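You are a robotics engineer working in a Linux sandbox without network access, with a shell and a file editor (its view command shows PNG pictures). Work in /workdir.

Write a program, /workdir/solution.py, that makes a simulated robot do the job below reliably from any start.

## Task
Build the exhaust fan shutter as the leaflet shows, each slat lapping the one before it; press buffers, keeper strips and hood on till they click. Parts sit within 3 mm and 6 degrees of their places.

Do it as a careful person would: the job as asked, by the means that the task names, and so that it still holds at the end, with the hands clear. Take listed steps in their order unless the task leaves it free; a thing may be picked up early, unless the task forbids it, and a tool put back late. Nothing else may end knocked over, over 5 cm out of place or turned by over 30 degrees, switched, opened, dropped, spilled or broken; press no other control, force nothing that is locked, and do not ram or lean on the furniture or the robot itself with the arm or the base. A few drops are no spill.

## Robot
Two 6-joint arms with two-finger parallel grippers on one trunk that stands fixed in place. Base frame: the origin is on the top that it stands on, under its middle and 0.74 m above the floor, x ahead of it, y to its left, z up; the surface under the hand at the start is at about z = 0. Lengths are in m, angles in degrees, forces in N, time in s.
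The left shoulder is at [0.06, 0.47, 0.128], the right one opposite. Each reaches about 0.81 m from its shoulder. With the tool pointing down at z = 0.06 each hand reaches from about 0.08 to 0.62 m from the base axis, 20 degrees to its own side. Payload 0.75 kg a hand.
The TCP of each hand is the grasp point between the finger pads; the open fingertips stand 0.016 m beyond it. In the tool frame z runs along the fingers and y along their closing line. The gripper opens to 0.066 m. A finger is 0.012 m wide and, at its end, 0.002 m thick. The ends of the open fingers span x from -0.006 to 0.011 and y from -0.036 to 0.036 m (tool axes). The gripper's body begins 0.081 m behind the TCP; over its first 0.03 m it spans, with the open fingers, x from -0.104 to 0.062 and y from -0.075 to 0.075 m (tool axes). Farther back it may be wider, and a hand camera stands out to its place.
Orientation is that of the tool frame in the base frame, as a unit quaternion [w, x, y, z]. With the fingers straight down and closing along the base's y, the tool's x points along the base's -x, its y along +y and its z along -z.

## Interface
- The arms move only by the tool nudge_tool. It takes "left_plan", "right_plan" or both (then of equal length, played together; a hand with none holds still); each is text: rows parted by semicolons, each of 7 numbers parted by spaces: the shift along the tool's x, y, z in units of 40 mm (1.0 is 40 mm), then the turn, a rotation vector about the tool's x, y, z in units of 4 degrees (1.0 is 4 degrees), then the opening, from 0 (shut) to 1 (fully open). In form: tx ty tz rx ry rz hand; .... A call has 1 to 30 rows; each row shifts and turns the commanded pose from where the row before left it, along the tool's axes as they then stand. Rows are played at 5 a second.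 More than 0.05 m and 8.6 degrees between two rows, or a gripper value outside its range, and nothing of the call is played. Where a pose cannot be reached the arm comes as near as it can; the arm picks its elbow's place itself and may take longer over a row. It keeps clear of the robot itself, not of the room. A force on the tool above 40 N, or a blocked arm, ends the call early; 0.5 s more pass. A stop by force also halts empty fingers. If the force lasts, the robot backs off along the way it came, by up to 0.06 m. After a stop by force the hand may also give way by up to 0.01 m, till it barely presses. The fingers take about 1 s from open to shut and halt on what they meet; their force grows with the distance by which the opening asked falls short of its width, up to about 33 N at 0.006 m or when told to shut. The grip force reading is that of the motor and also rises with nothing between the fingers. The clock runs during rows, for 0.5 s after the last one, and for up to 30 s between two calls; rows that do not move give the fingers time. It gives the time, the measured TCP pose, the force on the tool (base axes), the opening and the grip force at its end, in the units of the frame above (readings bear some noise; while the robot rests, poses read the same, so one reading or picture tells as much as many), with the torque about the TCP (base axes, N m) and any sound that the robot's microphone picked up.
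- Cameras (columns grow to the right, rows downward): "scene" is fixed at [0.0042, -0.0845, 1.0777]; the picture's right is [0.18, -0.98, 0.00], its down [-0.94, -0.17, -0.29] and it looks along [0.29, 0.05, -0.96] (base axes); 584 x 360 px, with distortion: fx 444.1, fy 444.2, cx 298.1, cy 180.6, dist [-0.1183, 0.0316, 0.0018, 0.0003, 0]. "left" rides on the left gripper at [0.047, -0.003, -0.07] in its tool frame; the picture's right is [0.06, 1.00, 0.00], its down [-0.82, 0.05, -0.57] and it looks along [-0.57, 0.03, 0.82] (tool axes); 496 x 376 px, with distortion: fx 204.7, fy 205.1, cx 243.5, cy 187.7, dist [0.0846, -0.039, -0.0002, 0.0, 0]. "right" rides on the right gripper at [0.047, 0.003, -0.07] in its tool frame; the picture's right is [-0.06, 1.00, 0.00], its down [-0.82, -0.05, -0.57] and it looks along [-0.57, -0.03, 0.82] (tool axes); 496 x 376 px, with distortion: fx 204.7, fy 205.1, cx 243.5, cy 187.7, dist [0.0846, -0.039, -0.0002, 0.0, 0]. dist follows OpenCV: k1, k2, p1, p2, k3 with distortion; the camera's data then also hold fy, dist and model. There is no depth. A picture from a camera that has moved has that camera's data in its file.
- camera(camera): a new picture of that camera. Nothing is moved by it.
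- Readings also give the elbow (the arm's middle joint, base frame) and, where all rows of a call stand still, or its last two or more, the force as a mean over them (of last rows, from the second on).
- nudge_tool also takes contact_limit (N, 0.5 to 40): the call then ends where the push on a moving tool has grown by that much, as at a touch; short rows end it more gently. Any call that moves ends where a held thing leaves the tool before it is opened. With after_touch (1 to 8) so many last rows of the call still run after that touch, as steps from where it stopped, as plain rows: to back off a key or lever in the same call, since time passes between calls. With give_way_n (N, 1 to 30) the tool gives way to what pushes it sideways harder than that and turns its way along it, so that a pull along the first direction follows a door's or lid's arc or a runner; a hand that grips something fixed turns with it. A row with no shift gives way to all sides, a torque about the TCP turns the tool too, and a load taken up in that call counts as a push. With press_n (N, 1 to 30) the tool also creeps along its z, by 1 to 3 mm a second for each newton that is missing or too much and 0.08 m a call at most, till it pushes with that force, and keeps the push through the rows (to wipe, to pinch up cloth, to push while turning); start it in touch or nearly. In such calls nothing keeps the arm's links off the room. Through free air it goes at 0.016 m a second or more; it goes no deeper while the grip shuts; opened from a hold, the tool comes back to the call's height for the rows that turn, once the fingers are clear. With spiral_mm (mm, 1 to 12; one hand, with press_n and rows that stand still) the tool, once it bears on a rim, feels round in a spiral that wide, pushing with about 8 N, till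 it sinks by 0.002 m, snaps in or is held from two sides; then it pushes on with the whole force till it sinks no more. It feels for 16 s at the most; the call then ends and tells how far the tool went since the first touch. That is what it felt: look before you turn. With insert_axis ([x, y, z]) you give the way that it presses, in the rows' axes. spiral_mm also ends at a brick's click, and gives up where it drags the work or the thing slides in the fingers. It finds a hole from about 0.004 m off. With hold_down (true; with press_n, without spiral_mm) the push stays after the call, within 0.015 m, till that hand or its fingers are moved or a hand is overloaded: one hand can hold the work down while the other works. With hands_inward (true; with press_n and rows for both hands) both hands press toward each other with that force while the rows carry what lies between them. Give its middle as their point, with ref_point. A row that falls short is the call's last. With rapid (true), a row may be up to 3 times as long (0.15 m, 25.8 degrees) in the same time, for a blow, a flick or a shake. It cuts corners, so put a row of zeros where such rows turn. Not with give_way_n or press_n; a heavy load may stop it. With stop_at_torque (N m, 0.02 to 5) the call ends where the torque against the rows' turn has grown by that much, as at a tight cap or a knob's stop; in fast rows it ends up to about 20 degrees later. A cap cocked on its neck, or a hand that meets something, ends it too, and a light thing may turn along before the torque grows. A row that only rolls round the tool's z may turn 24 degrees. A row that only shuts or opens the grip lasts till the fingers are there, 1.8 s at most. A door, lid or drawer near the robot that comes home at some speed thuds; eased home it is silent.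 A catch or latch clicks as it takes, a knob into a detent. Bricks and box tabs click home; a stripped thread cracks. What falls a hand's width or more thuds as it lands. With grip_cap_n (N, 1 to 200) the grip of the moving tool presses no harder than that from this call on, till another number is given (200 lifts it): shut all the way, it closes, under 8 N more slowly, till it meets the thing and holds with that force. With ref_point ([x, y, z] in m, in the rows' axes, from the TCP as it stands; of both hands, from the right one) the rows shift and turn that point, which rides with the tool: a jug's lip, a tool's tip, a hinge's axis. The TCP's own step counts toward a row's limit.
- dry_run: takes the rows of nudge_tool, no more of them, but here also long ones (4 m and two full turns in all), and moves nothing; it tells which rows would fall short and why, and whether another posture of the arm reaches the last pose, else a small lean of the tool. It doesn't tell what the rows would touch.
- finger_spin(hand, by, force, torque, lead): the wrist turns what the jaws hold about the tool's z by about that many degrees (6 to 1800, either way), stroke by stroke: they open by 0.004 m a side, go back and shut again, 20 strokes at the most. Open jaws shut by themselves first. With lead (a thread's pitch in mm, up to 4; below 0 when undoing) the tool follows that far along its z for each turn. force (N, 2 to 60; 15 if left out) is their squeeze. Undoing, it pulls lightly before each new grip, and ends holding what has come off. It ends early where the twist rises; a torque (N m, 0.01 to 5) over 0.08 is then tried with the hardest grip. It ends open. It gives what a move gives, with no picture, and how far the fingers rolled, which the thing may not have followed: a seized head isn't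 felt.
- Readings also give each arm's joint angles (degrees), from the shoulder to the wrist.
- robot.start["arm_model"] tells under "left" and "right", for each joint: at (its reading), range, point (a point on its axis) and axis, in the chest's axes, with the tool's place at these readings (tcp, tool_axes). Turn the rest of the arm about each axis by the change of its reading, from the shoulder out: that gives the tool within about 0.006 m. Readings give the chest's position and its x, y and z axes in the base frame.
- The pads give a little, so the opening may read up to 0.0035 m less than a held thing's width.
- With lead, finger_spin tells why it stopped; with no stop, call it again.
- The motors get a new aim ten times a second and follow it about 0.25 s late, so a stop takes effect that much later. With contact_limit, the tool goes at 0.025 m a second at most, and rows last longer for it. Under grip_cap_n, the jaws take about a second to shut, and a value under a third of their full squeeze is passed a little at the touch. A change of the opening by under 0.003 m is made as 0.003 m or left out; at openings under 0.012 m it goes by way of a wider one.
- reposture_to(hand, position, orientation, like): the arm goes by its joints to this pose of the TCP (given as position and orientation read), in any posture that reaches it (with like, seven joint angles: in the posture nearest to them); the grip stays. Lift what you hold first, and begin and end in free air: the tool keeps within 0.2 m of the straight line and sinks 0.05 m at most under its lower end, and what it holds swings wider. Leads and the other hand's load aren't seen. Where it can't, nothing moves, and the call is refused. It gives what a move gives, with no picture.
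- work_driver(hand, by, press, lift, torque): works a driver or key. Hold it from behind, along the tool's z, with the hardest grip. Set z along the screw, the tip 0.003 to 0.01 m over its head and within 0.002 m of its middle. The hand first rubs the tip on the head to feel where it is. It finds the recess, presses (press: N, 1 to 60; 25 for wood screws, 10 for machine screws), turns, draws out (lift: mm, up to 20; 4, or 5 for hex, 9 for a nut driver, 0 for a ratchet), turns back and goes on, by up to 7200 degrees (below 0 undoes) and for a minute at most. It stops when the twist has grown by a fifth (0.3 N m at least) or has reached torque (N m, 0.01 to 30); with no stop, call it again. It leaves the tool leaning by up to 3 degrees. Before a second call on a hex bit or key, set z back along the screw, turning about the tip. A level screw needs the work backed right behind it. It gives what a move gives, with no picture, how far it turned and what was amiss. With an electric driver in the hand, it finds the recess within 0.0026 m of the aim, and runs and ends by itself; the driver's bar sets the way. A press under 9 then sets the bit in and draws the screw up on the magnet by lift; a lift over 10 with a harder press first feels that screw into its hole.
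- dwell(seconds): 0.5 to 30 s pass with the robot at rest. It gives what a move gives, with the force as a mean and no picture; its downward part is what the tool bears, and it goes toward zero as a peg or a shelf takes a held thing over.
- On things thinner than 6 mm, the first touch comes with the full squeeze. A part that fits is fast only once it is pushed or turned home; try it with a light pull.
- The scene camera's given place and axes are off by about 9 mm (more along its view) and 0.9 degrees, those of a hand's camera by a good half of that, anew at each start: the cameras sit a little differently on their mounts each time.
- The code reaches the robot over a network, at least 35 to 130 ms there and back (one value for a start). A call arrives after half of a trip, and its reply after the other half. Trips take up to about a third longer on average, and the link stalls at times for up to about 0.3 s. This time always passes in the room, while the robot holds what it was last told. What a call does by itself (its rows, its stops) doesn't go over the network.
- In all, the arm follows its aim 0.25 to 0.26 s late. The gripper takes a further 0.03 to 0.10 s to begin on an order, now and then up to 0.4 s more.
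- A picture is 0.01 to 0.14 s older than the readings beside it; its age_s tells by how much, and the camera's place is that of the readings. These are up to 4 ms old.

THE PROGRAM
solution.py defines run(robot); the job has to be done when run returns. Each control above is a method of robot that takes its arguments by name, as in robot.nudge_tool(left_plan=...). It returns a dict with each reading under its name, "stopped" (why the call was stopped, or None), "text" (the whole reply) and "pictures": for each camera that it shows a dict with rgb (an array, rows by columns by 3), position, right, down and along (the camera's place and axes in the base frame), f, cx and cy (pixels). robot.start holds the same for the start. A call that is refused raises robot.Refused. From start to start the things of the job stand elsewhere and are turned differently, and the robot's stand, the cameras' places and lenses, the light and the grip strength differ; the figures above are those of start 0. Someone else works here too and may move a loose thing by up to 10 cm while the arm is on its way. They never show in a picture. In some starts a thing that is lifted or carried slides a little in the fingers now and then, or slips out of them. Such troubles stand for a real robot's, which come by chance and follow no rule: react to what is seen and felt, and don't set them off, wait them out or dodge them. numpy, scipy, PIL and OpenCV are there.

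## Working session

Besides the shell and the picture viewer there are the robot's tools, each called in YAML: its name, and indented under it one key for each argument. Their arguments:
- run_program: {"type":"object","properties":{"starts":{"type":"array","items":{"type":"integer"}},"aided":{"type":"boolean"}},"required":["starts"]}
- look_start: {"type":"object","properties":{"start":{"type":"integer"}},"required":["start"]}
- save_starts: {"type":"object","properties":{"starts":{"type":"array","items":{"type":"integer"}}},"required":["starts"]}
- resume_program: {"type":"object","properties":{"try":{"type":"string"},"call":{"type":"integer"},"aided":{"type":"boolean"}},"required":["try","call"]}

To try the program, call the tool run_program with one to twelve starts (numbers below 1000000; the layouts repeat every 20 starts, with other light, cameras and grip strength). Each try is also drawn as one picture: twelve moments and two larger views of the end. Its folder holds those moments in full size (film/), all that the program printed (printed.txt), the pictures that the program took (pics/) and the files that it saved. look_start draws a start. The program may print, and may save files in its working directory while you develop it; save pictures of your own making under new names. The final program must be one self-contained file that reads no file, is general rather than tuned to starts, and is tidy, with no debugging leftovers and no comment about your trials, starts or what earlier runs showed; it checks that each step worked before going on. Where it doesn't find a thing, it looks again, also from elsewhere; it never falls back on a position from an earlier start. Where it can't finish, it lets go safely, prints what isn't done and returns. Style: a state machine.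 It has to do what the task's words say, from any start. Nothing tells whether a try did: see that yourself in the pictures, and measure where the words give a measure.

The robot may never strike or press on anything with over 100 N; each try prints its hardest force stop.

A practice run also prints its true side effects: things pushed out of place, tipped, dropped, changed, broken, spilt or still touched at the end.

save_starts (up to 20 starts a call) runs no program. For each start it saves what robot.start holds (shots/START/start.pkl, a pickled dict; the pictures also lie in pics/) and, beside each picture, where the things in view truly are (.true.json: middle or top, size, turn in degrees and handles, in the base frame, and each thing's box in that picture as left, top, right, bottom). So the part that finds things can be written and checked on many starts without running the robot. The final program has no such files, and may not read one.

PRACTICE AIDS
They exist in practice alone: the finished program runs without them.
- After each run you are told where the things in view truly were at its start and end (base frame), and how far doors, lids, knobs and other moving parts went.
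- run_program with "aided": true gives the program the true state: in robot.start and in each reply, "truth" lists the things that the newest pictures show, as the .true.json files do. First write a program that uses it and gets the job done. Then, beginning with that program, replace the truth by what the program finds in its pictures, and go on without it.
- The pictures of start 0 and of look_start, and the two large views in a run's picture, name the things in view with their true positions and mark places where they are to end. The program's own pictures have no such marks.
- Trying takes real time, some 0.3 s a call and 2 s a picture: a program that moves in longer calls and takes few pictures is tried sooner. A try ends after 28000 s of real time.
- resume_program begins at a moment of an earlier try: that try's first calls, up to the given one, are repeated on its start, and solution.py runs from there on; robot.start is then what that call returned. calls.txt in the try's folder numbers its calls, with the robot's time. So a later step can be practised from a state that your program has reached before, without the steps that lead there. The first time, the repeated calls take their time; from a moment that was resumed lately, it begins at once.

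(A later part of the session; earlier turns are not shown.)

run_program:
  starts: [611,612,613,615,616,617,618,619,621,622,624,634]

```text
start 611: the program ran to its end; ended at 1581 s after 877 calls; force stops 0; side effects: none; picture: runs/045_start611/film.png
truly, at the start (base frame, m): shutter frame middle [0.272, 0.076, 0.022], turned 6.0 degrees; shutter slat middle [0.224, 0.324, 0.024], turned -90.0 degrees; shutter slat middle [0.288, 0.324, 0.024], turned -90.0 degrees; shutter slat middle [0.352, 0.324, 0.024], turned -90.0 degrees; shutter slat middle [0.416, 0.323, 0.024], turned -90.0 degrees; shutter slat middle [0.48, 0.323, 0.024], turned -90.0 degrees; insect screen middle [0.365, -0.155, 0.024], turned -90.0 degrees; keeper strip middle [0.325, -0.267, 0.015], turned -90.0 degrees; keeper strip middle [0.389, -0.376, 0.012], turned 56.0 degrees; rain hood middle [0.488, -0.201, 0.016], turned 74.0 degrees; trim board middle [0.35, -0.205, 0.008], turned -90.0 degrees; brown plug middle [0.525, -0.218, 0.006], turned 0.0 degrees; slat board middle [0.353, 0.324, 0.011], turned -90.0 degrees; yellow plug middle [0.554, -0.218, 0.006], turned 0.0 degrees; leaflet middle [0.628, 0.103, 0.133], turned -90.0 degrees; brown lead middle [0.525, -0.345, 0.003]
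truly, at the end (base frame, m): shutter frame middle [0.276, 0.044, 0.022], turned -180.0 degrees; shutter slat middle [0.277, -0.006, 0.033], turned -180.0 degrees; shutter slat middle [0.276, 0.05, 0.033], turned -180.0 degrees; shutter slat middle [0.276, 0.106, 0.033], turned -180.0 degrees; shutter slat middle [0.276, 0.077, 0.033], turned -180.0 degrees; shutter slat middle [0.276, 0.022, 0.033], turned -180.0 degrees; insect screen middle [0.276, 0.043, 0.012], turned 180.0 degrees; keeper strip middle [0.195, 0.044, 0.04], turned 0.0 degrees; keeper strip middle [0.357, 0.045, 0.04], turned -180.0 degrees; rain hood middle [0.276, -0.042, 0.052], turned -180.0 degrees; slat board middle [0.353, 0.324, 0.011], turned -90.0 degrees; trim board middle [0.349, -0.205, 0.008], turned -90.0 degrees; brown lead middle [0.525, -0.345, 0.003]; brown plug middle [0.525, -0.218, 0.006], turned 0.0 degrees; brown plug middle [0.525, -0.472, 0.006], turned 0.0 degrees; yellow lead middle [0.555, -0.345, 0.003]
slat, insert: the left arm was stopped: stopped in row 11 (left hand): the held thing left the tool; the commanded pose is now the measured one
slat, hand_over: it does not sit in the fingers as it should
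slat, insert: the left arm was stopped: stopped in row 13 (left hand): the held thing left the tool; the commanded pose is now the measured one
slat, pick: the fingers did not close on it as they should
slat, find: the left arm was stopped: stopped in row 12 (left hand): the held thing left the tool; the commanded pose is now the measured one
slat, find: not found

start 612: the program ran to its end; ended at 1131 s after 648 calls; force stops 0; side effects: none; picture: runs/045_start612/film.png
truly, at the start (base frame, m): shutter frame middle [0.336, 0.027, 0.022], turned -96.0 degrees; shutter slat middle [0.159, 0.257, 0.024], turned -88.0 degrees; shutter slat middle [0.223, 0.259, 0.024], turned -88.0 degrees; shutter slat middle [0.287, 0.262, 0.024], turned -88.0 degrees; shutter slat middle [0.351, 0.265, 0.024], turned -88.0 degrees; shutter slat middle [0.415, 0.267, 0.024], turned -88.0 degrees; insect screen middle [0.314, -0.203, 0.024], turned -92.0 degrees; keeper strip middle [0.296, -0.313, 0.015], turned 79.0 degrees; keeper strip middle [0.259, -0.452, 0.011], turned 157.0 degrees; rain hood middle [0.495, -0.249, 0.011], turned -35.0 degrees; trim board middle [0.298, -0.252, 0.008], turned -92.0 degrees; slat board middle [0.288, 0.262, 0.011], turned -88.0 degrees; leaflet middle [0.585, 0.025, 0.133], turned -90.0 degrees; brown plug middle [0.473, -0.271, 0.006], turned -2.0 degrees; yellow plug middle [0.501, -0.272, 0.006], turned -2.0 degrees; brown lead middle [0.468, -0.398, 0.003]
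truly, at the end (base frame, m): shutter frame middle [0.27, 0.042, 0.022], turned -179.0 degrees; shutter slat middle [0.273, -0.009, 0.033], turned -179.0 degrees; shutter slat middle [0.27, 0.048, 0.033], turned -179.0 degrees; shutter slat middle [0.269, 0.075, 0.033], turned -179.0 degrees; shutter slat middle [0.269, 0.104, 0.033], turned -179.0 degrees; shutter slat middle [0.27, 0.019, 0.033], turned -179.0 degrees; insect screen middle [0.271, 0.04, 0.012], turned -178.0 degrees; keeper strip middle [0.351, 0.044, 0.04], turned -179.0 degrees; keeper strip middle [0.189, 0.04, 0.04], turned 1.0 degrees; rain hood middle [0.272, -0.044, 0.052], turned -179.0 degrees; slat board middle [0.288, 0.262, 0.011], turned -88.0 degrees; trim board middle [0.298, -0.252, 0.008], turned -92.0 degrees; brown lead middle [0.468, -0.398, 0.003]; brown plug middle [0.473, -0.271, 0.006], turned -2.0 degrees; yellow lead middle [0.497, -0.399, 0.003]; yellow plug middle [0.5, -0.272, 0.006], turned -1.0 degrees

start 613: the program ran to its end; ended at 1130 s after 641 calls; force stops 0; side effects: none; picture: runs/045_start613/film.png
truly, at the start (base frame, m): shutter frame middle [0.368, 0.076, 0.022], turned 73.0 degrees; shutter slat middle [0.218, 0.321, 0.024], turned -89.0 degrees; shutter slat middle [0.282, 0.322, 0.024], turned -89.0 degrees; shutter slat middle [0.346, 0.322, 0.024], turned -89.0 degrees; shutter slat middle [0.41, 0.323, 0.024], turned -89.0 degrees; shutter slat middle [0.474, 0.324, 0.024], turned -89.0 degrees; insect screen middle [0.365, -0.155, 0.024], turned -90.0 degrees; rubber buffer middle [0.281, -0.337, 0.015], turned 34.0 degrees; keeper strip middle [0.392, -0.323, 0.015], turned 70.0 degrees; keeper strip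 middle [0.278, -0.422, 0.006], turned -100.0 degrees; rain hood middle [0.475, -0.175, 0.027], turned -90.0 degrees; trim board middle [0.35, -0.205, 0.008], turned -90.0 degrees; brown plug middle [0.525, -0.218, 0.006], turned 0.0 degrees; slat board middle [0.347, 0.322, 0.011], turned -89.0 degrees; yellow plug middle [0.554, -0.218, 0.006], turned 0.0 degrees; leaflet middle [0.647, 0.105, 0.133], turned -90.0 degrees
truly, at the end (base frame, m): shutter frame middle [0.27, 0.049, 0.022], turned -179.0 degrees; shutter slat middle [0.27, 0.054, 0.033], turned -179.0 degrees; shutter slat middle [0.269, 0.11, 0.033], turned -179.0 degrees; shutter slat middle [0.27, 0.026, 0.033], turned -179.0 degrees; shutter slat middle [0.268, 0.082, 0.033], turned -179.0 degrees; shutter slat middle [0.272, -0.002, 0.033], turned -179.0 degrees; keeper strip middle [0.351, 0.05, 0.04], turned -179.0 degrees; keeper strip middle [0.189, 0.047, 0.04], turned -179.0 degrees; rain hood middle [0.271, -0.037, 0.052], turned -179.0 degrees; slat board middle [0.347, 0.322, 0.011], turned -89.0 degrees; trim board middle [0.35, -0.205, 0.008], turned -90.0 degrees; brown lead middle [0.525, -0.345, 0.003]; brown plug middle [0.525, -0.218, 0.006], turned 0.0 degrees; brown plug middle [0.525, -0.472, 0.006], turned 0.0 degrees; yellow lead middle [0.555, -0.345, 0.003]; yellow plug middle [0.554, -0.218, 0.006], turned 0.0 degrees

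start 615: the program ran to its end; ended at 1182 s after 684 calls; force stops 0; side effects: none; picture: runs/045_start615/film.png
truly, at the start (base frame, m): shutter frame middle [0.331, 0.083, 0.022], turned -91.0 degrees; shutter slat middle [0.233, 0.318, 0.024], turned -93.0 degrees; shutter slat middle [0.296, 0.315, 0.024], turned -93.0 degrees; shutter slat middle [0.36, 0.312, 0.024], turned -93.0 degrees; shutter slat middle [0.424, 0.309, 0.024], turned -93.0 degrees; shutter slat middle [0.488, 0.306, 0.024], turned -93.0 degrees; insect screen middle [0.37, -0.17, 0.024], turned -93.0 degrees; rubber buffer middle [0.228, -0.102, 0.015], turned -72.0 degrees; rubber buffer middle [0.292, -0.269, 0.015], turned 53.0 degrees; keeper strip middle [0.206, -0.3, 0.015], turned -21.0 degrees; keeper strip middle [0.38, -0.412, 0.011], turned 39.0 degrees; rain hood middle [0.479, -0.194, 0.027], turned -93.0 degrees; trim board middle [0.353, -0.219, 0.008], turned -93.0 degrees; brown plug middle [0.525, -0.218, 0.006], turned 0.0 degrees; yellow plug middle [0.554, -0.218, 0.006], turned 0.0 degrees; brown lead middle [0.525, -0.345, 0.003]
truly, at the end (base frame, m): shutter frame middle [0.271, 0.044, 0.022], turned -180.0 degrees; shutter slat middle [0.271, 0.078, 0.033], turned -180.0 degrees; shutter slat middle [0.272, 0.106, 0.033], turned -180.0 degrees; shutter slat middle [0.272, 0.05, 0.033], turned -180.0 degrees; shutter slat middle [0.272, 0.022, 0.033], turned -180.0 degrees; shutter slat middle [0.271, -0.007, 0.033], turned 180.0 degrees; keeper strip middle [0.352, 0.044, 0.04], turned -180.0 degrees; keeper strip middle [0.19, 0.044, 0.04], turned -180.0 degrees; rain hood middle [0.272, -0.042, 0.052], turned 180.0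 degrees; slat board middle [0.361, 0.312, 0.011], turned -93.0 degrees; trim board middle [0.353, -0.219, 0.008], turned -93.0 degrees; brown lead middle [0.525, -0.345, 0.003]; brown plug middle [0.525, -0.218, 0.006], turned 0.0 degrees; brown plug middle [0.525, -0.472, 0.006], turned 0.0 degrees; yellow lead middle [0.555, -0.345, 0.003]; yellow plug middle [0.554, -0.218, 0.006], turned 0.0 degrees
frame, pick: it is not where it was

start 616: the program ran to its end; ended at 1082 s after 609 calls; force stops 0; side effects: none; picture: runs/045_start616/film.png
truly, at the start (base frame, m): shutter frame middle [0.412, 0.068, 0.022], turned -87.0 degrees; shutter slat middle [0.219, 0.291, 0.024], turned -88.0 degrees; shutter slat middle [0.283, 0.293, 0.024], turned -88.0 degrees; shutter slat middle [0.347, 0.295, 0.024], turned -88.0 degrees; shutter slat middle [0.411, 0.296, 0.024], turned -88.0 degrees; shutter slat middle [0.475, 0.298, 0.024], turned -88.0 degrees; insect screen middle [0.365, -0.155, 0.024], turned -90.0 degrees; rubber buffer middle [0.201, -0.106, 0.006], turned -110.0 degrees; rubber buffer middle [0.238, -0.21, 0.015], turned -70.0 degrees; keeper strip middle [0.325, -0.267, 0.015], turned -90.0 degrees; keeper strip middle [0.29, -0.433, 0.006], turned -66.0 degrees; rain hood middle [0.475, -0.175, 0.027], turned -90.0 degrees; slat board middle [0.347, 0.295, 0.011], turned -88.0 degrees; trim board middle [0.35, -0.205, 0.008], turned -90.0 degrees; leaflet middle [0.63, 0.113, 0.133], turned -91.0 degrees; brown plug middle [0.525, -0.218, 0.006], turned 0.0 degrees
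truly, at the end (base frame, m): shutter frame middle [0.269, 0.046, 0.022], turned -180.0 degrees; shutter slat middle [0.269, 0.024, 0.033], turned -180.0 degrees; shutter slat middle [0.27, 0.052, 0.033], turned -180.0 degrees; shutter slat middle [0.269, 0.108, 0.033], turned -180.0 degrees; shutter slat middle [0.269, 0.079, 0.033], turned -180.0 degrees; shutter slat middle [0.271, -0.005, 0.033], turned 180.0 degrees; insect screen middle [0.269, 0.045, 0.012], turned 0.0 degrees; keeper strip middle [0.188, 0.046, 0.04], turned 0.0 degrees; keeper strip middle [0.35, 0.046, 0.04], turned 0.0 degrees; rain hood middle [0.269, -0.04, 0.052], turned 180.0 degrees; slat board middle [0.347, 0.295, 0.011], turned -88.0 degrees; trim board middle [0.35, -0.205, 0.008], turned -90.0 degrees; brown lead middle [0.525, -0.345, 0.003]; brown plug middle [0.525, -0.218, 0.006], turned 0.0 degrees; brown plug middle [0.525, -0.472, 0.006], turned 0.0 degrees; yellow lead middle [0.555, -0.345, 0.003]

start 617: the program ran to its end; ended at 1091 s after 672 calls; force stops 0; side effects: none; picture: runs/045_start617/film.png
truly, at the start (base frame, m): shutter frame middle [0.31, 0.062, 0.022], turned 94.0 degrees; shutter slat middle [0.203, 0.297, 0.024], turned -91.0 degrees; shutter slat middle [0.267, 0.296, 0.024], turned -91.0 degrees; shutter slat middle [0.331, 0.296, 0.024], turned -91.0 degrees; shutter slat middle [0.395, 0.295, 0.024], turned -91.0 degrees; shutter slat middle [0.459, 0.295, 0.024], turned -91.0 degrees; insect screen middle [0.365, -0.155, 0.024], turned -90.0 degrees; rubber buffer middle [0.244, -0.146, 0.015], turned -152.0 degrees; rubber buffer middle [0.355, -0.318, 0.015], turned 88.0 degrees; keeper strip middle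 [0.325, -0.267, 0.015], turned -90.0 degrees; keeper strip middle [0.226, -0.317, 0.015], turned -92.0 degrees; rain hood middle [0.492, -0.206, 0.014], turned -82.0 degrees; trim board middle [0.35, -0.205, 0.008], turned -90.0 degrees; slat board middle [0.331, 0.296, 0.011], turned -91.0 degrees; brown plug middle [0.526, -0.218, 0.006], turned 0.0 degrees; leaflet middle [0.64, 0.106, 0.133], turned -89.0 degrees
truly, at the end (base frame, m): shutter frame middle [0.273, 0.046, 0.022], turned 179.0 degrees; shutter slat middle [0.273, 0.023, 0.033], turned 179.0 degrees; shutter slat middle [0.275, 0.079, 0.033], turned 179.0 degrees; shutter slat middle [0.275, 0.107, 0.033], turned 179.0 degrees; shutter slat middle [0.274, 0.051, 0.033], turned 179.0 degrees; shutter slat middle [0.272, -0.005, 0.033], turned 179.0 degrees; insect screen middle [0.272, 0.042, 0.012], turned -1.0 degrees; keeper strip middle [0.192, 0.048, 0.04], turned 178.0 degrees; keeper strip middle [0.354, 0.044, 0.04], turned -1.0 degrees; rain hood middle [0.271, -0.04, 0.052], turned 179.0 degrees; slat board middle [0.331, 0.296, 0.011], turned -91.0 degrees; trim board middle [0.35, -0.205, 0.008], turned -90.0 degrees; brown lead middle [0.525, -0.345, 0.003]; brown plug middle [0.526, -0.218, 0.006], turned 0.0 degrees; brown plug middle [0.526, -0.472, 0.006], turned 0.0 degrees; yellow lead middle [0.555, -0.345, 0.003]

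start 618: the program ran to its end; ended at 1326 s after 846 calls; force stops 1, the hardest at 41 N; side effects: none; picture: runs/045_start618/film.png
truly, at the start (base frame, m): shutter frame middle [0.365, 0.071, 0.022], turned -7.0 degrees; shutter slat middle [0.241, 0.31, 0.024], turned -90.0 degrees; shutter slat middle [0.305, 0.31, 0.024], turned -90.0 degrees; shutter slat middle [0.369, 0.31, 0.024], turned -90.0 degrees; shutter slat middle [0.433, 0.31, 0.024], turned -90.0 degrees; shutter slat middle [0.497, 0.31, 0.024], turned -90.0 degrees; insect screen middle [0.365, -0.155, 0.024], turned -90.0 degrees; rubber buffer middle [0.2, -0.111, 0.006], turned 158.0 degrees; rubber buffer middle [0.265, -0.222, 0.015], turned 58.0 degrees; keeper strip middle [0.2, -0.295, 0.014], turned -83.0 degrees; keeper strip middle [0.355, -0.378, 0.011], turned -120.0 degrees; rain hood middle [0.573, -0.192, 0.011], turned 3.0 degrees; slat board middle [0.37, 0.31, 0.011], turned -90.0 degrees; trim board middle [0.35, -0.205, 0.008], turned -90.0 degrees; leaflet middle [0.635, 0.075, 0.133], turned -90.0 degrees; brown plug middle [0.529, -0.214, 0.006], turned -2.0 degrees
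truly, at the end (base frame, m): shutter frame middle [0.263, 0.055, 0.022], turned 180.0 degrees; shutter slat middle [0.264, 0.087, 0.033], turned 180.0 degrees; shutter slat middle [0.264, 0.116, 0.033], turned 180.0 degrees; shutter slat middle [0.263, 0.032, 0.033], turned 180.0 degrees; shutter slat middle [0.265, 0.06, 0.033], turned 180.0 degrees; shutter slat middle [0.262, 0.003, 0.033], turned 180.0 degrees; insect screen middle [0.263, 0.052, 0.012], turned 0.0 degrees; keeper strip middle [0.344, 0.054, 0.04], turned 180.0 degrees; keeper strip middle [0.182, 0.055, 0.04], turned 179.0 degrees; rain hood middle [0.263, -0.031, 0.052], turned 180.0 degrees; slat board middle [0.37, 0.31, 0.011], turned -90.0 degrees; trim board middle [0.35, -0.205, 0.008], turned -90.0 degrees; brown lead middle [0.525, -0.344, 0.003]; brown plug middle [0.522, -0.471, 0.006], turned -1.0 degrees; brown plug middle [0.527, -0.217, 0.006], turned -1.0 degrees; yellow lead middle [0.555, -0.343, 0.003]
buffer, insert: it does not go in
buffer, insert: it does not go in
keeper strip, release: the right arm was stopped: stopped in row 6 (right hand): the force on the tool passed its limit at 41 N (the readings are from after the stop); the commanded pose is now the measured one

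start 619: the program ran to its end; ended at 1129 s after 642 calls; force stops 0; side effects: none; picture: runs/045_start619/film.png
truly, at the start (base frame, m): shutter frame middle [0.29, 0.091, 0.022], turned 180.0 degrees; shutter slat middle [0.235, 0.319, 0.024], turned -93.0 degrees; shutter slat middle [0.299, 0.316, 0.024], turned -93.0 degrees; shutter slat middle [0.363, 0.312, 0.024], turned -93.0 degrees; shutter slat middle [0.433, 0.293, 0.024], turned -95.0 degrees; shutter slat middle [0.491, 0.305, 0.024], turned -93.0 degrees; insect screen middle [0.365, -0.155, 0.024], turned -90.0 degrees; rubber buffer middle [0.232, -0.138, 0.015], turned 158.0 degrees; rubber buffer middle [0.245, -0.175, 0.015], turned -90.0 degrees; keeper strip middle [0.292, -0.253, 0.015], turned -93.0 degrees; keeper strip middle [0.37, -0.346, 0.014], turned 59.0 degrees; rain hood middle [0.475, -0.175, 0.027], turned -90.0 degrees; trim board middle [0.35, -0.205, 0.008], turned -90.0 degrees; slat board middle [0.364, 0.312, 0.011], turned -93.0 degrees; leaflet middle [0.643, 0.073, 0.133], turned -89.0 degrees; brown plug middle [0.525, -0.218, 0.006], turned 0.0 degrees
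truly, at the end (base frame, m): shutter frame middle [0.277, 0.044, 0.022], turned -178.0 degrees; shutter slat middle [0.276, 0.05, 0.033], turned -178.0 degrees; shutter slat middle [0.276, 0.077, 0.033], turned -178.0 degrees; shutter slat middle [0.275, 0.105, 0.033], turned -177.0 degrees; shutter slat middle [0.278, 0.022, 0.033], turned -178.0 degrees; shutter slat middle [0.279, -0.006, 0.033], turned -178.0 degrees; keeper strip middle [0.358, 0.047, 0.04], turned 2.0 degrees; keeper strip middle [0.196, 0.041, 0.04], turned -178.0 degrees; rain hood middle [0.28, -0.042, 0.052], turned -178.0 degrees; slat board middle [0.366, 0.312, 0.011], turned -93.0 degrees; trim board middle [0.35, -0.205, 0.008], turned -90.0 degrees; brown lead middle [0.525, -0.345, 0.003]; brown plug middle [0.525, -0.218, 0.006], turned 0.0 degrees; brown plug middle [0.525, -0.472, 0.006], turned 0.0 degrees; yellow lead middle [0.555, -0.345, 0.003]; yellow plug middle [0.554, -0.218, 0.006], turned 0.0 degrees
frame, pick: it is not where it was

start 621: the program ran to its end; ended at 1859 s after 965 calls; force stops 0; side effects: none; picture: runs/045_start621/film.png
truly, at the start (base frame, m): shutter frame middle [0.259, 0.019, 0.022], turned -9.0 degrees; shutter slat middle [0.175, 0.256, 0.024], turned -93.0 degrees; shutter slat middle [0.239, 0.253, 0.024], turned -93.0 degrees; shutter slat middle [0.302, 0.249, 0.024], turned -93.0 degrees; shutter slat middle [0.366, 0.246, 0.024], turned -93.0 degrees; shutter slat middle [0.43, 0.243, 0.024], turned -93.0 degrees; insect screen middle [0.315, -0.205, 0.024], turned -90.0 degrees; keeper strip middle [0.275, -0.317, 0.015], turned -90.0 degrees; keeper strip middle [0.282, -0.451, 0.011],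 turned -15.0 degrees; rain hood middle [0.425, -0.225, 0.027], turned -90.0 degrees; trim board middle [0.3, -0.255, 0.008], turned -90.0 degrees; leaflet middle [0.59, 0.003, 0.133], turned -88.0 degrees; slat board middle [0.303, 0.249, 0.011], turned -93.0 degrees; brown plug middle [0.475, -0.268, 0.006], turned 0.0 degrees; yellow plug middle [0.504, -0.268, 0.006], turned 0.0 degrees; brown lead middle [0.475, -0.395, 0.003]
truly, at the end (base frame, m): shutter frame middle [0.275, 0.036, 0.022], turned 176.0 degrees; shutter slat middle [0.273, -0.014, 0.033], turned 176.0 degrees; shutter slat middle [0.279, 0.069, 0.033], turned 176.0 degrees; shutter slat middle [0.279, 0.098, 0.033], turned 176.0 degrees; shutter slat middle [0.274, 0.014, 0.033], turned 176.0 degrees; shutter slat middle [0.276, 0.042, 0.033], turned 176.0 degrees; insect screen middle [0.275, 0.034, 0.012], turned 176.0 degrees; rubber buffer middle [0.321, 0.112, 0.025], turned 101.0 degrees; rubber buffer middle [0.241, 0.117, 0.025], turned -94.0 degrees; keeper strip middle [0.195, 0.042, 0.04], turned 176.0 degrees; keeper strip middle [0.282, -0.451, 0.011], turned -15.0 degrees; rain hood middle [0.425, -0.225, 0.027], turned -90.0 degrees; trim board middle [0.3, -0.255, 0.008], turned -90.0 degrees; slat board middle [0.303, 0.249, 0.011], turned -93.0 degrees; brown lead middle [0.475, -0.395, 0.003]; brown plug middle [0.475, -0.268, 0.006], turned 0.0 degrees
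slat, pick: the left arm was stopped: stopped in row 7 (left hand): the held thing left the tool; the commanded pose is now the measured one
slat, pick: the left arm was stopped: stopped in row 7 (left hand): the held thing left the tool; the commanded pose is now the measured one
keeper strip, find: not found
keeper strip, find: not found
keeper strip, find: not found
keeper strip, find: not found
keeper strip, find: not found
keeper strip, find: not found
keeper strip, find: not found
keeper strip, find: not found
keeper strip, find: not found
keeper strip, find: not found
keeper strip, find: not found
Not done: keeper strip, hood

start 622: the program ran to its end; ended at 1597 s after 843 calls; force stops 0; side effects: none; picture: runs/045_start622/film.png
truly, at the start (base frame, m): shutter frame middle [0.271, 0.023, 0.022], turned 96.0 degrees; shutter slat middle [0.224, 0.274, 0.024], turned -95.0 degrees; shutter slat middle [0.288, 0.269, 0.024], turned -95.0 degrees; shutter slat middle [0.352, 0.264, 0.024], turned -95.0 degrees; shutter slat middle [0.416, 0.259, 0.024], turned -95.0 degrees; shutter slat middle [0.479, 0.254, 0.024], turned -95.0 degrees; insect screen middle [0.365, -0.205, 0.024], turned -90.0 degrees; keeper strip middle [0.205, -0.323, 0.015], turned -99.0 degrees; keeper strip middle [0.325, -0.367, 0.015], turned -90.0 degrees; rain hood middle [0.475, -0.225, 0.027], turned -90.0 degrees; trim board middle [0.35, -0.255, 0.008], turned -90.0 degrees; brown plug middle [0.525, -0.268, 0.006], turned 0.0 degrees; slat board middle [0.352, 0.264, 0.011], turned -95.0 degrees; yellow plug middle [0.554, -0.268, 0.006], turned 0.0 degrees; brown lead middle [0.525, -0.395, 0.003]; leaflet middle [0.645, 0.003, 0.133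], turned -90.0 degrees
truly, at the end (base frame, m): shutter frame middle [0.279, 0.046, 0.022], turned 174.0 degrees; shutter slat middle [0.277, 0.024, 0.033], turned 174.0 degrees; shutter slat middle [0.282, 0.08, 0.033], turned 174.0 degrees; shutter slat middle [0.285, 0.108, 0.033], turned 174.0 degrees; shutter slat middle [0.279, 0.052, 0.033], turned 174.0 degrees; shutter slat middle [0.272, -0.005, 0.033], turned 174.0 degrees; keeper strip middle [0.359, 0.038, 0.04], turned 174.0 degrees; keeper strip middle [0.198, 0.055, 0.04], turned 174.0 degrees; rain hood middle [0.27, -0.039, 0.052], turned 174.0 degrees; slat board middle [0.352, 0.264, 0.011], turned -95.0 degrees; trim board middle [0.35, -0.255, 0.008], turned -90.0 degrees; brown lead middle [0.525, -0.395, 0.003]; brown plug middle [0.525, -0.268, 0.006], turned 0.0 degrees; yellow plug middle [0.554, -0.268, 0.006], turned 0.0 degrees; yellow lead middle [0.555, -0.395, 0.003]; orange work shirt middle [0.552, 0.492, 0.044], its own corners (two of the hem, then the upper outer ends) [[0.56, 0.398, 0.003], [0.533, 0.502, 0.002], [0.681, 0.411, 0.012], [0.493, 0.423, 0.001]], the middle of its top edge [0.584, 0.602, 0.004], 12% lying open
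buffer, pick: it is not where it was
buffer, pick: it is not where it was

start 624: the program ran to its end; ended at 1236 s after 706 calls; force stops 0; side effects: none; picture: runs/045_start624/film.png
truly, at the start (base frame, m): shutter frame middle [0.255, 0.068, 0.022], turned -90.0 degrees; shutter slat middle [0.185, 0.313, 0.024], turned -89.0 degrees; shutter slat middle [0.249, 0.315, 0.024], turned -89.0 degrees; shutter slat middle [0.313, 0.317, 0.024], turned -89.0 degrees; shutter slat middle [0.373, 0.352, 0.023], turned 91.0 degrees; shutter slat middle [0.446, 0.237, 0.019], turned -86.0 degrees; insect screen middle [0.294, -0.129, 0.024], turned 85.0 degrees; rubber buffer middle [0.159, -0.103, 0.006], turned -89.0 degrees; rubber buffer middle [0.357, -0.282, 0.015], turned 170.0 degrees; keeper strip middle [0.207, -0.264, 0.015], turned 92.0 degrees; keeper strip middle [0.318, -0.387, 0.012], turned 24.0 degrees; rain hood middle [0.429, -0.183, 0.027], turned -93.0 degrees; trim board middle [0.303, -0.207, 0.008], turned -93.0 degrees; brown plug middle [0.475, -0.218, 0.006], turned 0.0 degrees; yellow plug middle [0.504, -0.218, 0.006], turned 0.0 degrees; slat board middle [0.314, 0.317, 0.011], turned -89.0 degrees
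truly, at the end (base frame, m): shutter frame middle [0.275, 0.057, 0.022], turned -180.0 degrees; shutter slat middle [0.274, 0.035, 0.033], turned -180.0 degrees; shutter slat middle [0.275, 0.119, 0.033], turned -180.0 degrees; shutter slat middle [0.276, 0.091, 0.033], turned -180.0 degrees; shutter slat middle [0.274, 0.006, 0.033], turned -180.0 degrees; shutter slat middle [0.275, 0.062, 0.033], turned -180.0 degrees; insect screen middle [0.276, 0.055, 0.012], turned 180.0 degrees; rubber buffer middle [0.235, 0.136, 0.025], turned 16.0 degrees; rubber buffer middle [0.315, 0.136, 0.025], turned 141.0 degrees; keeper strip middle [0.356, 0.057, 0.04], turned 0.0 degrees; keeper strip middle [0.194, 0.057, 0.04], turned -180.0 degrees; rain hood middle [0.276, -0.029, 0.052], turned -180.0 degrees; slat board middle [0.314, 0.317, 0.011], turned -89.0 degrees; trim board middle [0.303, -0.207, 0.008], turned -93.0 degrees; brown lead middle [0.475, -0.345, 0.003]; brown plug middle [0.475, -0.218, 0.006], turned 0.0 degrees

start 634: the program ran to its end; ended at 1289 s after 704 calls; force stops 0; side effects: none; picture: runs/045_start634/film.png
truly, at the start (base frame, m): shutter frame middle [0.279, 0.029, 0.022], turned -88.0 degrees; shutter slat middle [0.164, 0.25, 0.024], turned -88.0 degrees; shutter slat middle [0.228, 0.252, 0.024], turned -88.0 degrees; shutter slat middle [0.292, 0.254, 0.024], turned -88.0 degrees; shutter slat middle [0.356, 0.257, 0.024], turned -88.0 degrees; shutter slat middle [0.419, 0.259, 0.024], turned -88.0 degrees; insect screen middle [0.315, -0.205, 0.024], turned -90.0 degrees; rubber buffer middle [0.21, -0.111, 0.006], turned 176.0 degrees; keeper strip middle [0.275, -0.317, 0.015], turned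 -90.0 degrees; keeper strip middle [0.303, -0.396, 0.014], turned -73.0 degrees; rain hood middle [0.425, -0.225, 0.027], turned -90.0 degrees; trim board middle [0.3, -0.255, 0.008], turned -90.0 degrees; brown plug middle [0.475, -0.268, 0.006], turned 0.0 degrees; yellow plug middle [0.504, -0.268, 0.006], turned 0.0 degrees; brown lead middle [0.475, -0.395, 0.003]; yellow lead middle [0.505, -0.395, 0.003]
truly, at the end (base frame, m): shutter frame middle [0.275, 0.041, 0.022], turned -180.0 degrees; shutter slat middle [0.275, 0.018, 0.033], turned -180.0 degrees; shutter slat middle [0.276, 0.103, 0.033], turned -180.0 degrees; shutter slat middle [0.275, 0.047, 0.033], turned -180.0 degrees; shutter slat middle [0.276, 0.074, 0.033], turned -180.0 degrees; shutter slat middle [0.273, -0.01, 0.033], turned -180.0 degrees; keeper strip middle [0.194, 0.041, 0.04], turned -180.0 degrees; keeper strip middle [0.356, 0.041, 0.04], turned 0.0 degrees; rain hood middle [0.275, -0.045, 0.052], turned -180.0 degrees; slat board middle [0.292, 0.254, 0.011], turned -88.0 degrees; trim board middle [0.3, -0.255, 0.008], turned -90.0 degrees; brown lead middle [0.475, -0.395, 0.003]; brown plug middle [0.475, -0.268, 0.006], turned 0.0 degrees; yellow lead middle [0.505, -0.395, 0.003]; yellow plug middle [0.504, -0.268, 0.006], turned 0.0 degrees; orange work shirt middle [0.502, 0.492, 0.044], its own corners (two of the hem, then the upper outer ends) [[0.51, 0.398, 0.003], [0.483, 0.502, 0.002], [0.631, 0.411, 0.012], [0.443, 0.423, 0.001]], the middle of its top edge [0.534, 0.602, 0.004], 12% lying open
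slat, pick: the left arm was stopped: stopped in row 5 (left hand): the held thing left the tool; the commanded pose is now the measured one
```

```bash
cd /workdir && ls runs/045_start621/pics/*.png | xargs -n1 basename | sed 's/.png//' | tr '\n' ' ' | cut -c1200-; cat src/seek.py
```

```text
36_left 541_left 543_left 546_right 548_right 550_right 560_right 562_right 571_right 579_right 590_right 606_left 608_left 611_right 613_right 615_right 619_right 621_right 623_right 626_right 628_right 631_left 633_left 635_left 637_left 639_left 641_left 644_right 646_right 648_right 650_right 653_left 658_left 660_left 662_left 664_left 666_left 669_right 671_right 673_right 675_right 677_right 680_left 683_right 685_right 688_right 690_right 692_right 695_left 698_right 700_right 704_right 706_right 708_right 710_right 712_right 715_left 718_left 720_left 722_left 724_left 726_left 729_right 731_right 733_right 735_right 739_right 741_right 743_right 745_right 747_right 750_left 752_left 754_left 757_left 759_left 761_left 764_right 766_right 768_right 771_left 774_right 778_right 780_right 782_right 784_right 786_right 790_left 792_left 794_left 796_left 798_left 800_left 803_right 805_right 807_right 809_right 811_right 814_left 817_right 819_right 824_right 826_right 828_right 830_right 832_right 835_left 837_left 839_left 841_left 843_left 845_left 848_right 850_right 852_right 854_right 858_right 860_right 862_right 864_right 866_right 870_left 872_left 874_left 876_left 878_left 880_left 883_right 885_right 887_right 890_left 893_right 895_right 899_right 901_right 903_right 905_right 907_right 911_left 913_left 915_left 917_left 919_left 921_left 924_right 926_right 928_right 930_right 932_right 934_right 937_left 939_left 942_right 944_right 947_right 949_right 953_right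 955_right 957_right 959_right 961_right 964_left 966_left 968_left 970_left 972_left 974_left 977_right 979_right 981_right 983_right 987_right 989_right 991_right 993_right 995_right 998_left 
from src.hand import *

TABLE = np.array([[0.05, -0.64], [0.70, 0.64]])
UNSEEN = 0.25


class Lead:
    """A spot at which a part may lie, and the view that shows it, if any does."""

    def __init__(self, kind, point, yaw, score=1, view=None):
        self.kind, self.point, self.yaw, self.score, self.view = kind, point, yaw, score, view

    @property
    def fresh(self):
        """Whether it is known to be something that was not there before."""
        return self.view is not None and self.view.changes is not None


def grid(low, high, cell):
    return np.stack(np.meshgrid(*(np.arange(a, b, cell) for a, b in zip(low, high)), indexing="ij"), -1)


def footprint(half):
    """Points all over a level rectangle."""
    points = np.stack(np.meshgrid(*(np.linspace(-h, h, int(h / 0.004) + 1) for h in half), [0]), -1)
    return points.reshape(-1, 3)


def tint_at(view, tint, spots, level):
    """A tint as the view shows it at some spots of a level, and which of them it shows at all."""
    points = np.concatenate([spots, np.full(spots.shape[:-1] + (1,), level)], -1)
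    camera = view.camera
    pixels = view.project(apply(inv(camera), points))
    steep = np.linalg.norm(spots - camera[:2, 3], axis=-1) < 1.5 * (camera[2, 3] - level)
    return view.read(view.sought(tint), pixels), view.shows(pixels) & steep


def templates(shape, cell):
    """For each yaw, a filter that answers to the shape's tint within its outline from above, and to none around it."""
    middle = (shape.corners.min(0) + shape.corners.max(0)) / 2
    half = int((np.linalg.norm(np.ptp(shape.corners, axis=0)[:2]) / 2 + 0.02) / cell)
    spots = grid([-half, -half], [half + 1, half + 1], 1) * cell + middle[:2]
    met = shape.cast(5 * Z, np.c_[spots.reshape(-1, 2), np.full(spots[..., 0].size, -5)])[1]
    inside = (shape.tints[met] == shape.tint).reshape(spots.shape[:2])
    away = cv2.distanceTransform((~inside).astype(np.uint8), cv2.DIST_L2, 3) * cell
    around = (away > 0.004) & (away < 0.018)
    kernel = (inside / inside.sum() - around / around.sum()).astype(np.float32)
    return [(yaw, cv2.warpAffine(kernel, cv2.getRotationMatrix2D((half, half), yaw, 1), kernel.shape))
            for yaw in (np.arange(0, 180, 6.0) if half * cell > 0.04 else [0.0])]


def leads(view, kind, shape, room, near=None, foot=0.007):
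    """Spots at which a view has something of the tint and outline of a kind's shape, the likeliest first.

    What is seen against ground where `room` leaves none does not count."""
    cell, level = (2 * MM if kind is BUFFER else 3 * MM), foot + kind.size[2] / 2
    spots = grid(*(TABLE if near is None else (near[:2] - 0.24, near[:2] + 0.24)), cell)
    tint, seen = tint_at(view, shape.tint, spots, level)
    eye = view.camera[:3, 3]
    ground = eye + (np.insert(spots.reshape(-1, 2), 2, level, 1) - eye) * eye[2] / (eye[2] - level)
    tint = (np.where(seen, tint, UNSEEN) * (room(ground) > 2 * MM).reshape(seen.shape)).astype(np.float32)
    yaws, kernels = zip(*templates(shape, cell))
    scores = np.array([cv2.GaussianBlur(cv2.filter2D(tint, -1, kernel), (0, 0), 0.8) for kernel in kernels])
    best, found = scores.max(0), []
    if near is not None:
        best[np.linalg.norm(spots - near[:2], axis=2) > 0.12] = 0
    for _ in range(14):
        at = np.unravel_index(best.argmax(), best.shape)
        lead = Lead(kind, np.r_[spots[at], level], yaws[scores[:, at[0], at[1]].argmax()], best[at], view)
        local = (spots - spots[at]) @ turn(Z, lead.yaw)[:2, :2]
        best[np.all(np.abs(local) < kind.size[:2] * (0.75, 0.5) + 0.006, 2)] = 0
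        if kind in STRIPS:
            # The edge of a wide thing answers to the filter too, but has the tint on one side.
            sides = [np.all(np.abs(local - (0, side * 0.035)) < (0.06, 0.012), 2) for side in (-1, 1)]
            lead.score -= 0.5 * np.ptp([tint[side].sum() / max(side.sum(), 1) for side in sides])
        found += [lead] * bool(lead.score > 0.27)
    return found


def merit(view, kind, fit):
    """A fit's worth, less something if the part's pins are not where it puts them."""
    if fit is None:
        return 0
    pixels = view.project(apply(fit.T, kind.pins))
    black = view.read(view.tint("black"), pixels)[view.shows(pixels)]
    return worth(fit) - 0.15 * np.sum(1 - black) / max(len(black), 1)


def unlike(kind, A, B):
    """Whether a kind lies in another way at A than at B."""
    if kind is BUFFER:
        return abs(A[:3, 2] @ B[:3, 2]) < 0.8
    return min(np.linalg.norm(gap(A, B @ twin)[3:]) for twin in kind.twins) > np.radians(35)


def leaning(kind, T):
    """How surely a part at T lies in none of its usual ways, but against something."""
    if kind in STRIPS:
        return ramp(min(angle(R[2, 1:], T[2, 1:3]) for R, _ in kind.rests), 20, 32)
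    return kind is FRAME and tilt(T) > 1


def oddness(kind, T):
    """How unusual it is for a kind to lie as at T."""
    return max(kind.rests, key=lambda rest: rest[0][2] @ T[2, :3])[1] + 0.04 * leaning(kind, T)


def other_rests(kind, T):
    """The other ways in which a kind can lie where T has it."""
    if kind in STRIPS and leaning(kind, T) > 0.5:
        return [T[:3, :3] @ turn(axis, 180) for axis in (X, Y, Z)]
    along, across = T[:3, 0], unit(np.cross(Z, T[:3, 0] + 1e-3 * T[:3, 2]))
    base = np.c_[along, across, np.cross(along, across)] if kind in STRIPS else np.eye(3) if kind is BUFFER else T[:3, :3]
    return [Rotation.from_matrix(base @ R).as_matrix() for R, _ in kind.rests]


def standing(T, shift, yaw):
    """The place of the frame flat on the table at about T, known to `shift` mm and `yaw` degrees."""
    return Place(pose(turn(Z, heading(T)), T[:3, 3] * (1, 1, 0)), spread(shift, 0.2, 0.05, yaw))


def resting(kind, R, middle, shift, lax=1):
    """The place of a part that lies about as R turns it, with its middle known to `shift` mm; `lax` times as loosely as usual."""
    if kind is FRAME and not leaning(kind, R):
        return standing(pose(R, middle), shift, 4)
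    doubt = spread(shift, shift, 1, 15 if kind is BUFFER else 4)
    across = unit(np.cross(Z, R[:, 0] + 1e-3 * R[:, 2]))
    axes = np.c_[np.cross(across, Z), across]
    doubt[3:, 3:] += axes @ np.diag((lax * np.radians(kind.wobble)) ** 2) @ axes.T
    return Place(pose(R, middle - R @ kind.middle), doubt)


def hole_vote(view, T):
    """What a view says of a buffer at T: 1 if the end on its z side is plainly hollow, -1 if the other is, 0 if it does not tell."""
    eye = inv(T)[:3, 3] - BUFFER.middle
    end, around = np.sign(eye[2]), np.linspace(0, 2 * np.pi, 12, endpoint=False)
    rings = np.array([np.c_[r * np.cos(around), r * np.sin(around), np.full(12, 6 + 6 * end)] for r in (1.0, 4.2)]) * MM
    middle, rim = np.median(view.read(view.image, view.project(apply(T, rings))), 1) + 8
    pixels = BUFFER.size[0] * (abs(eye[2]) - 6 * MM) / (eye @ eye) * view.focal[0]
    plain = ramp(pixels, 5, 11) * ramp(np.log(rim[0] / rim[1]), 0.55, 0.7)
    return end * plain * np.clip(np.log(rim[0] / middle[0]) / 0.2 - 1, -1, 1)
```

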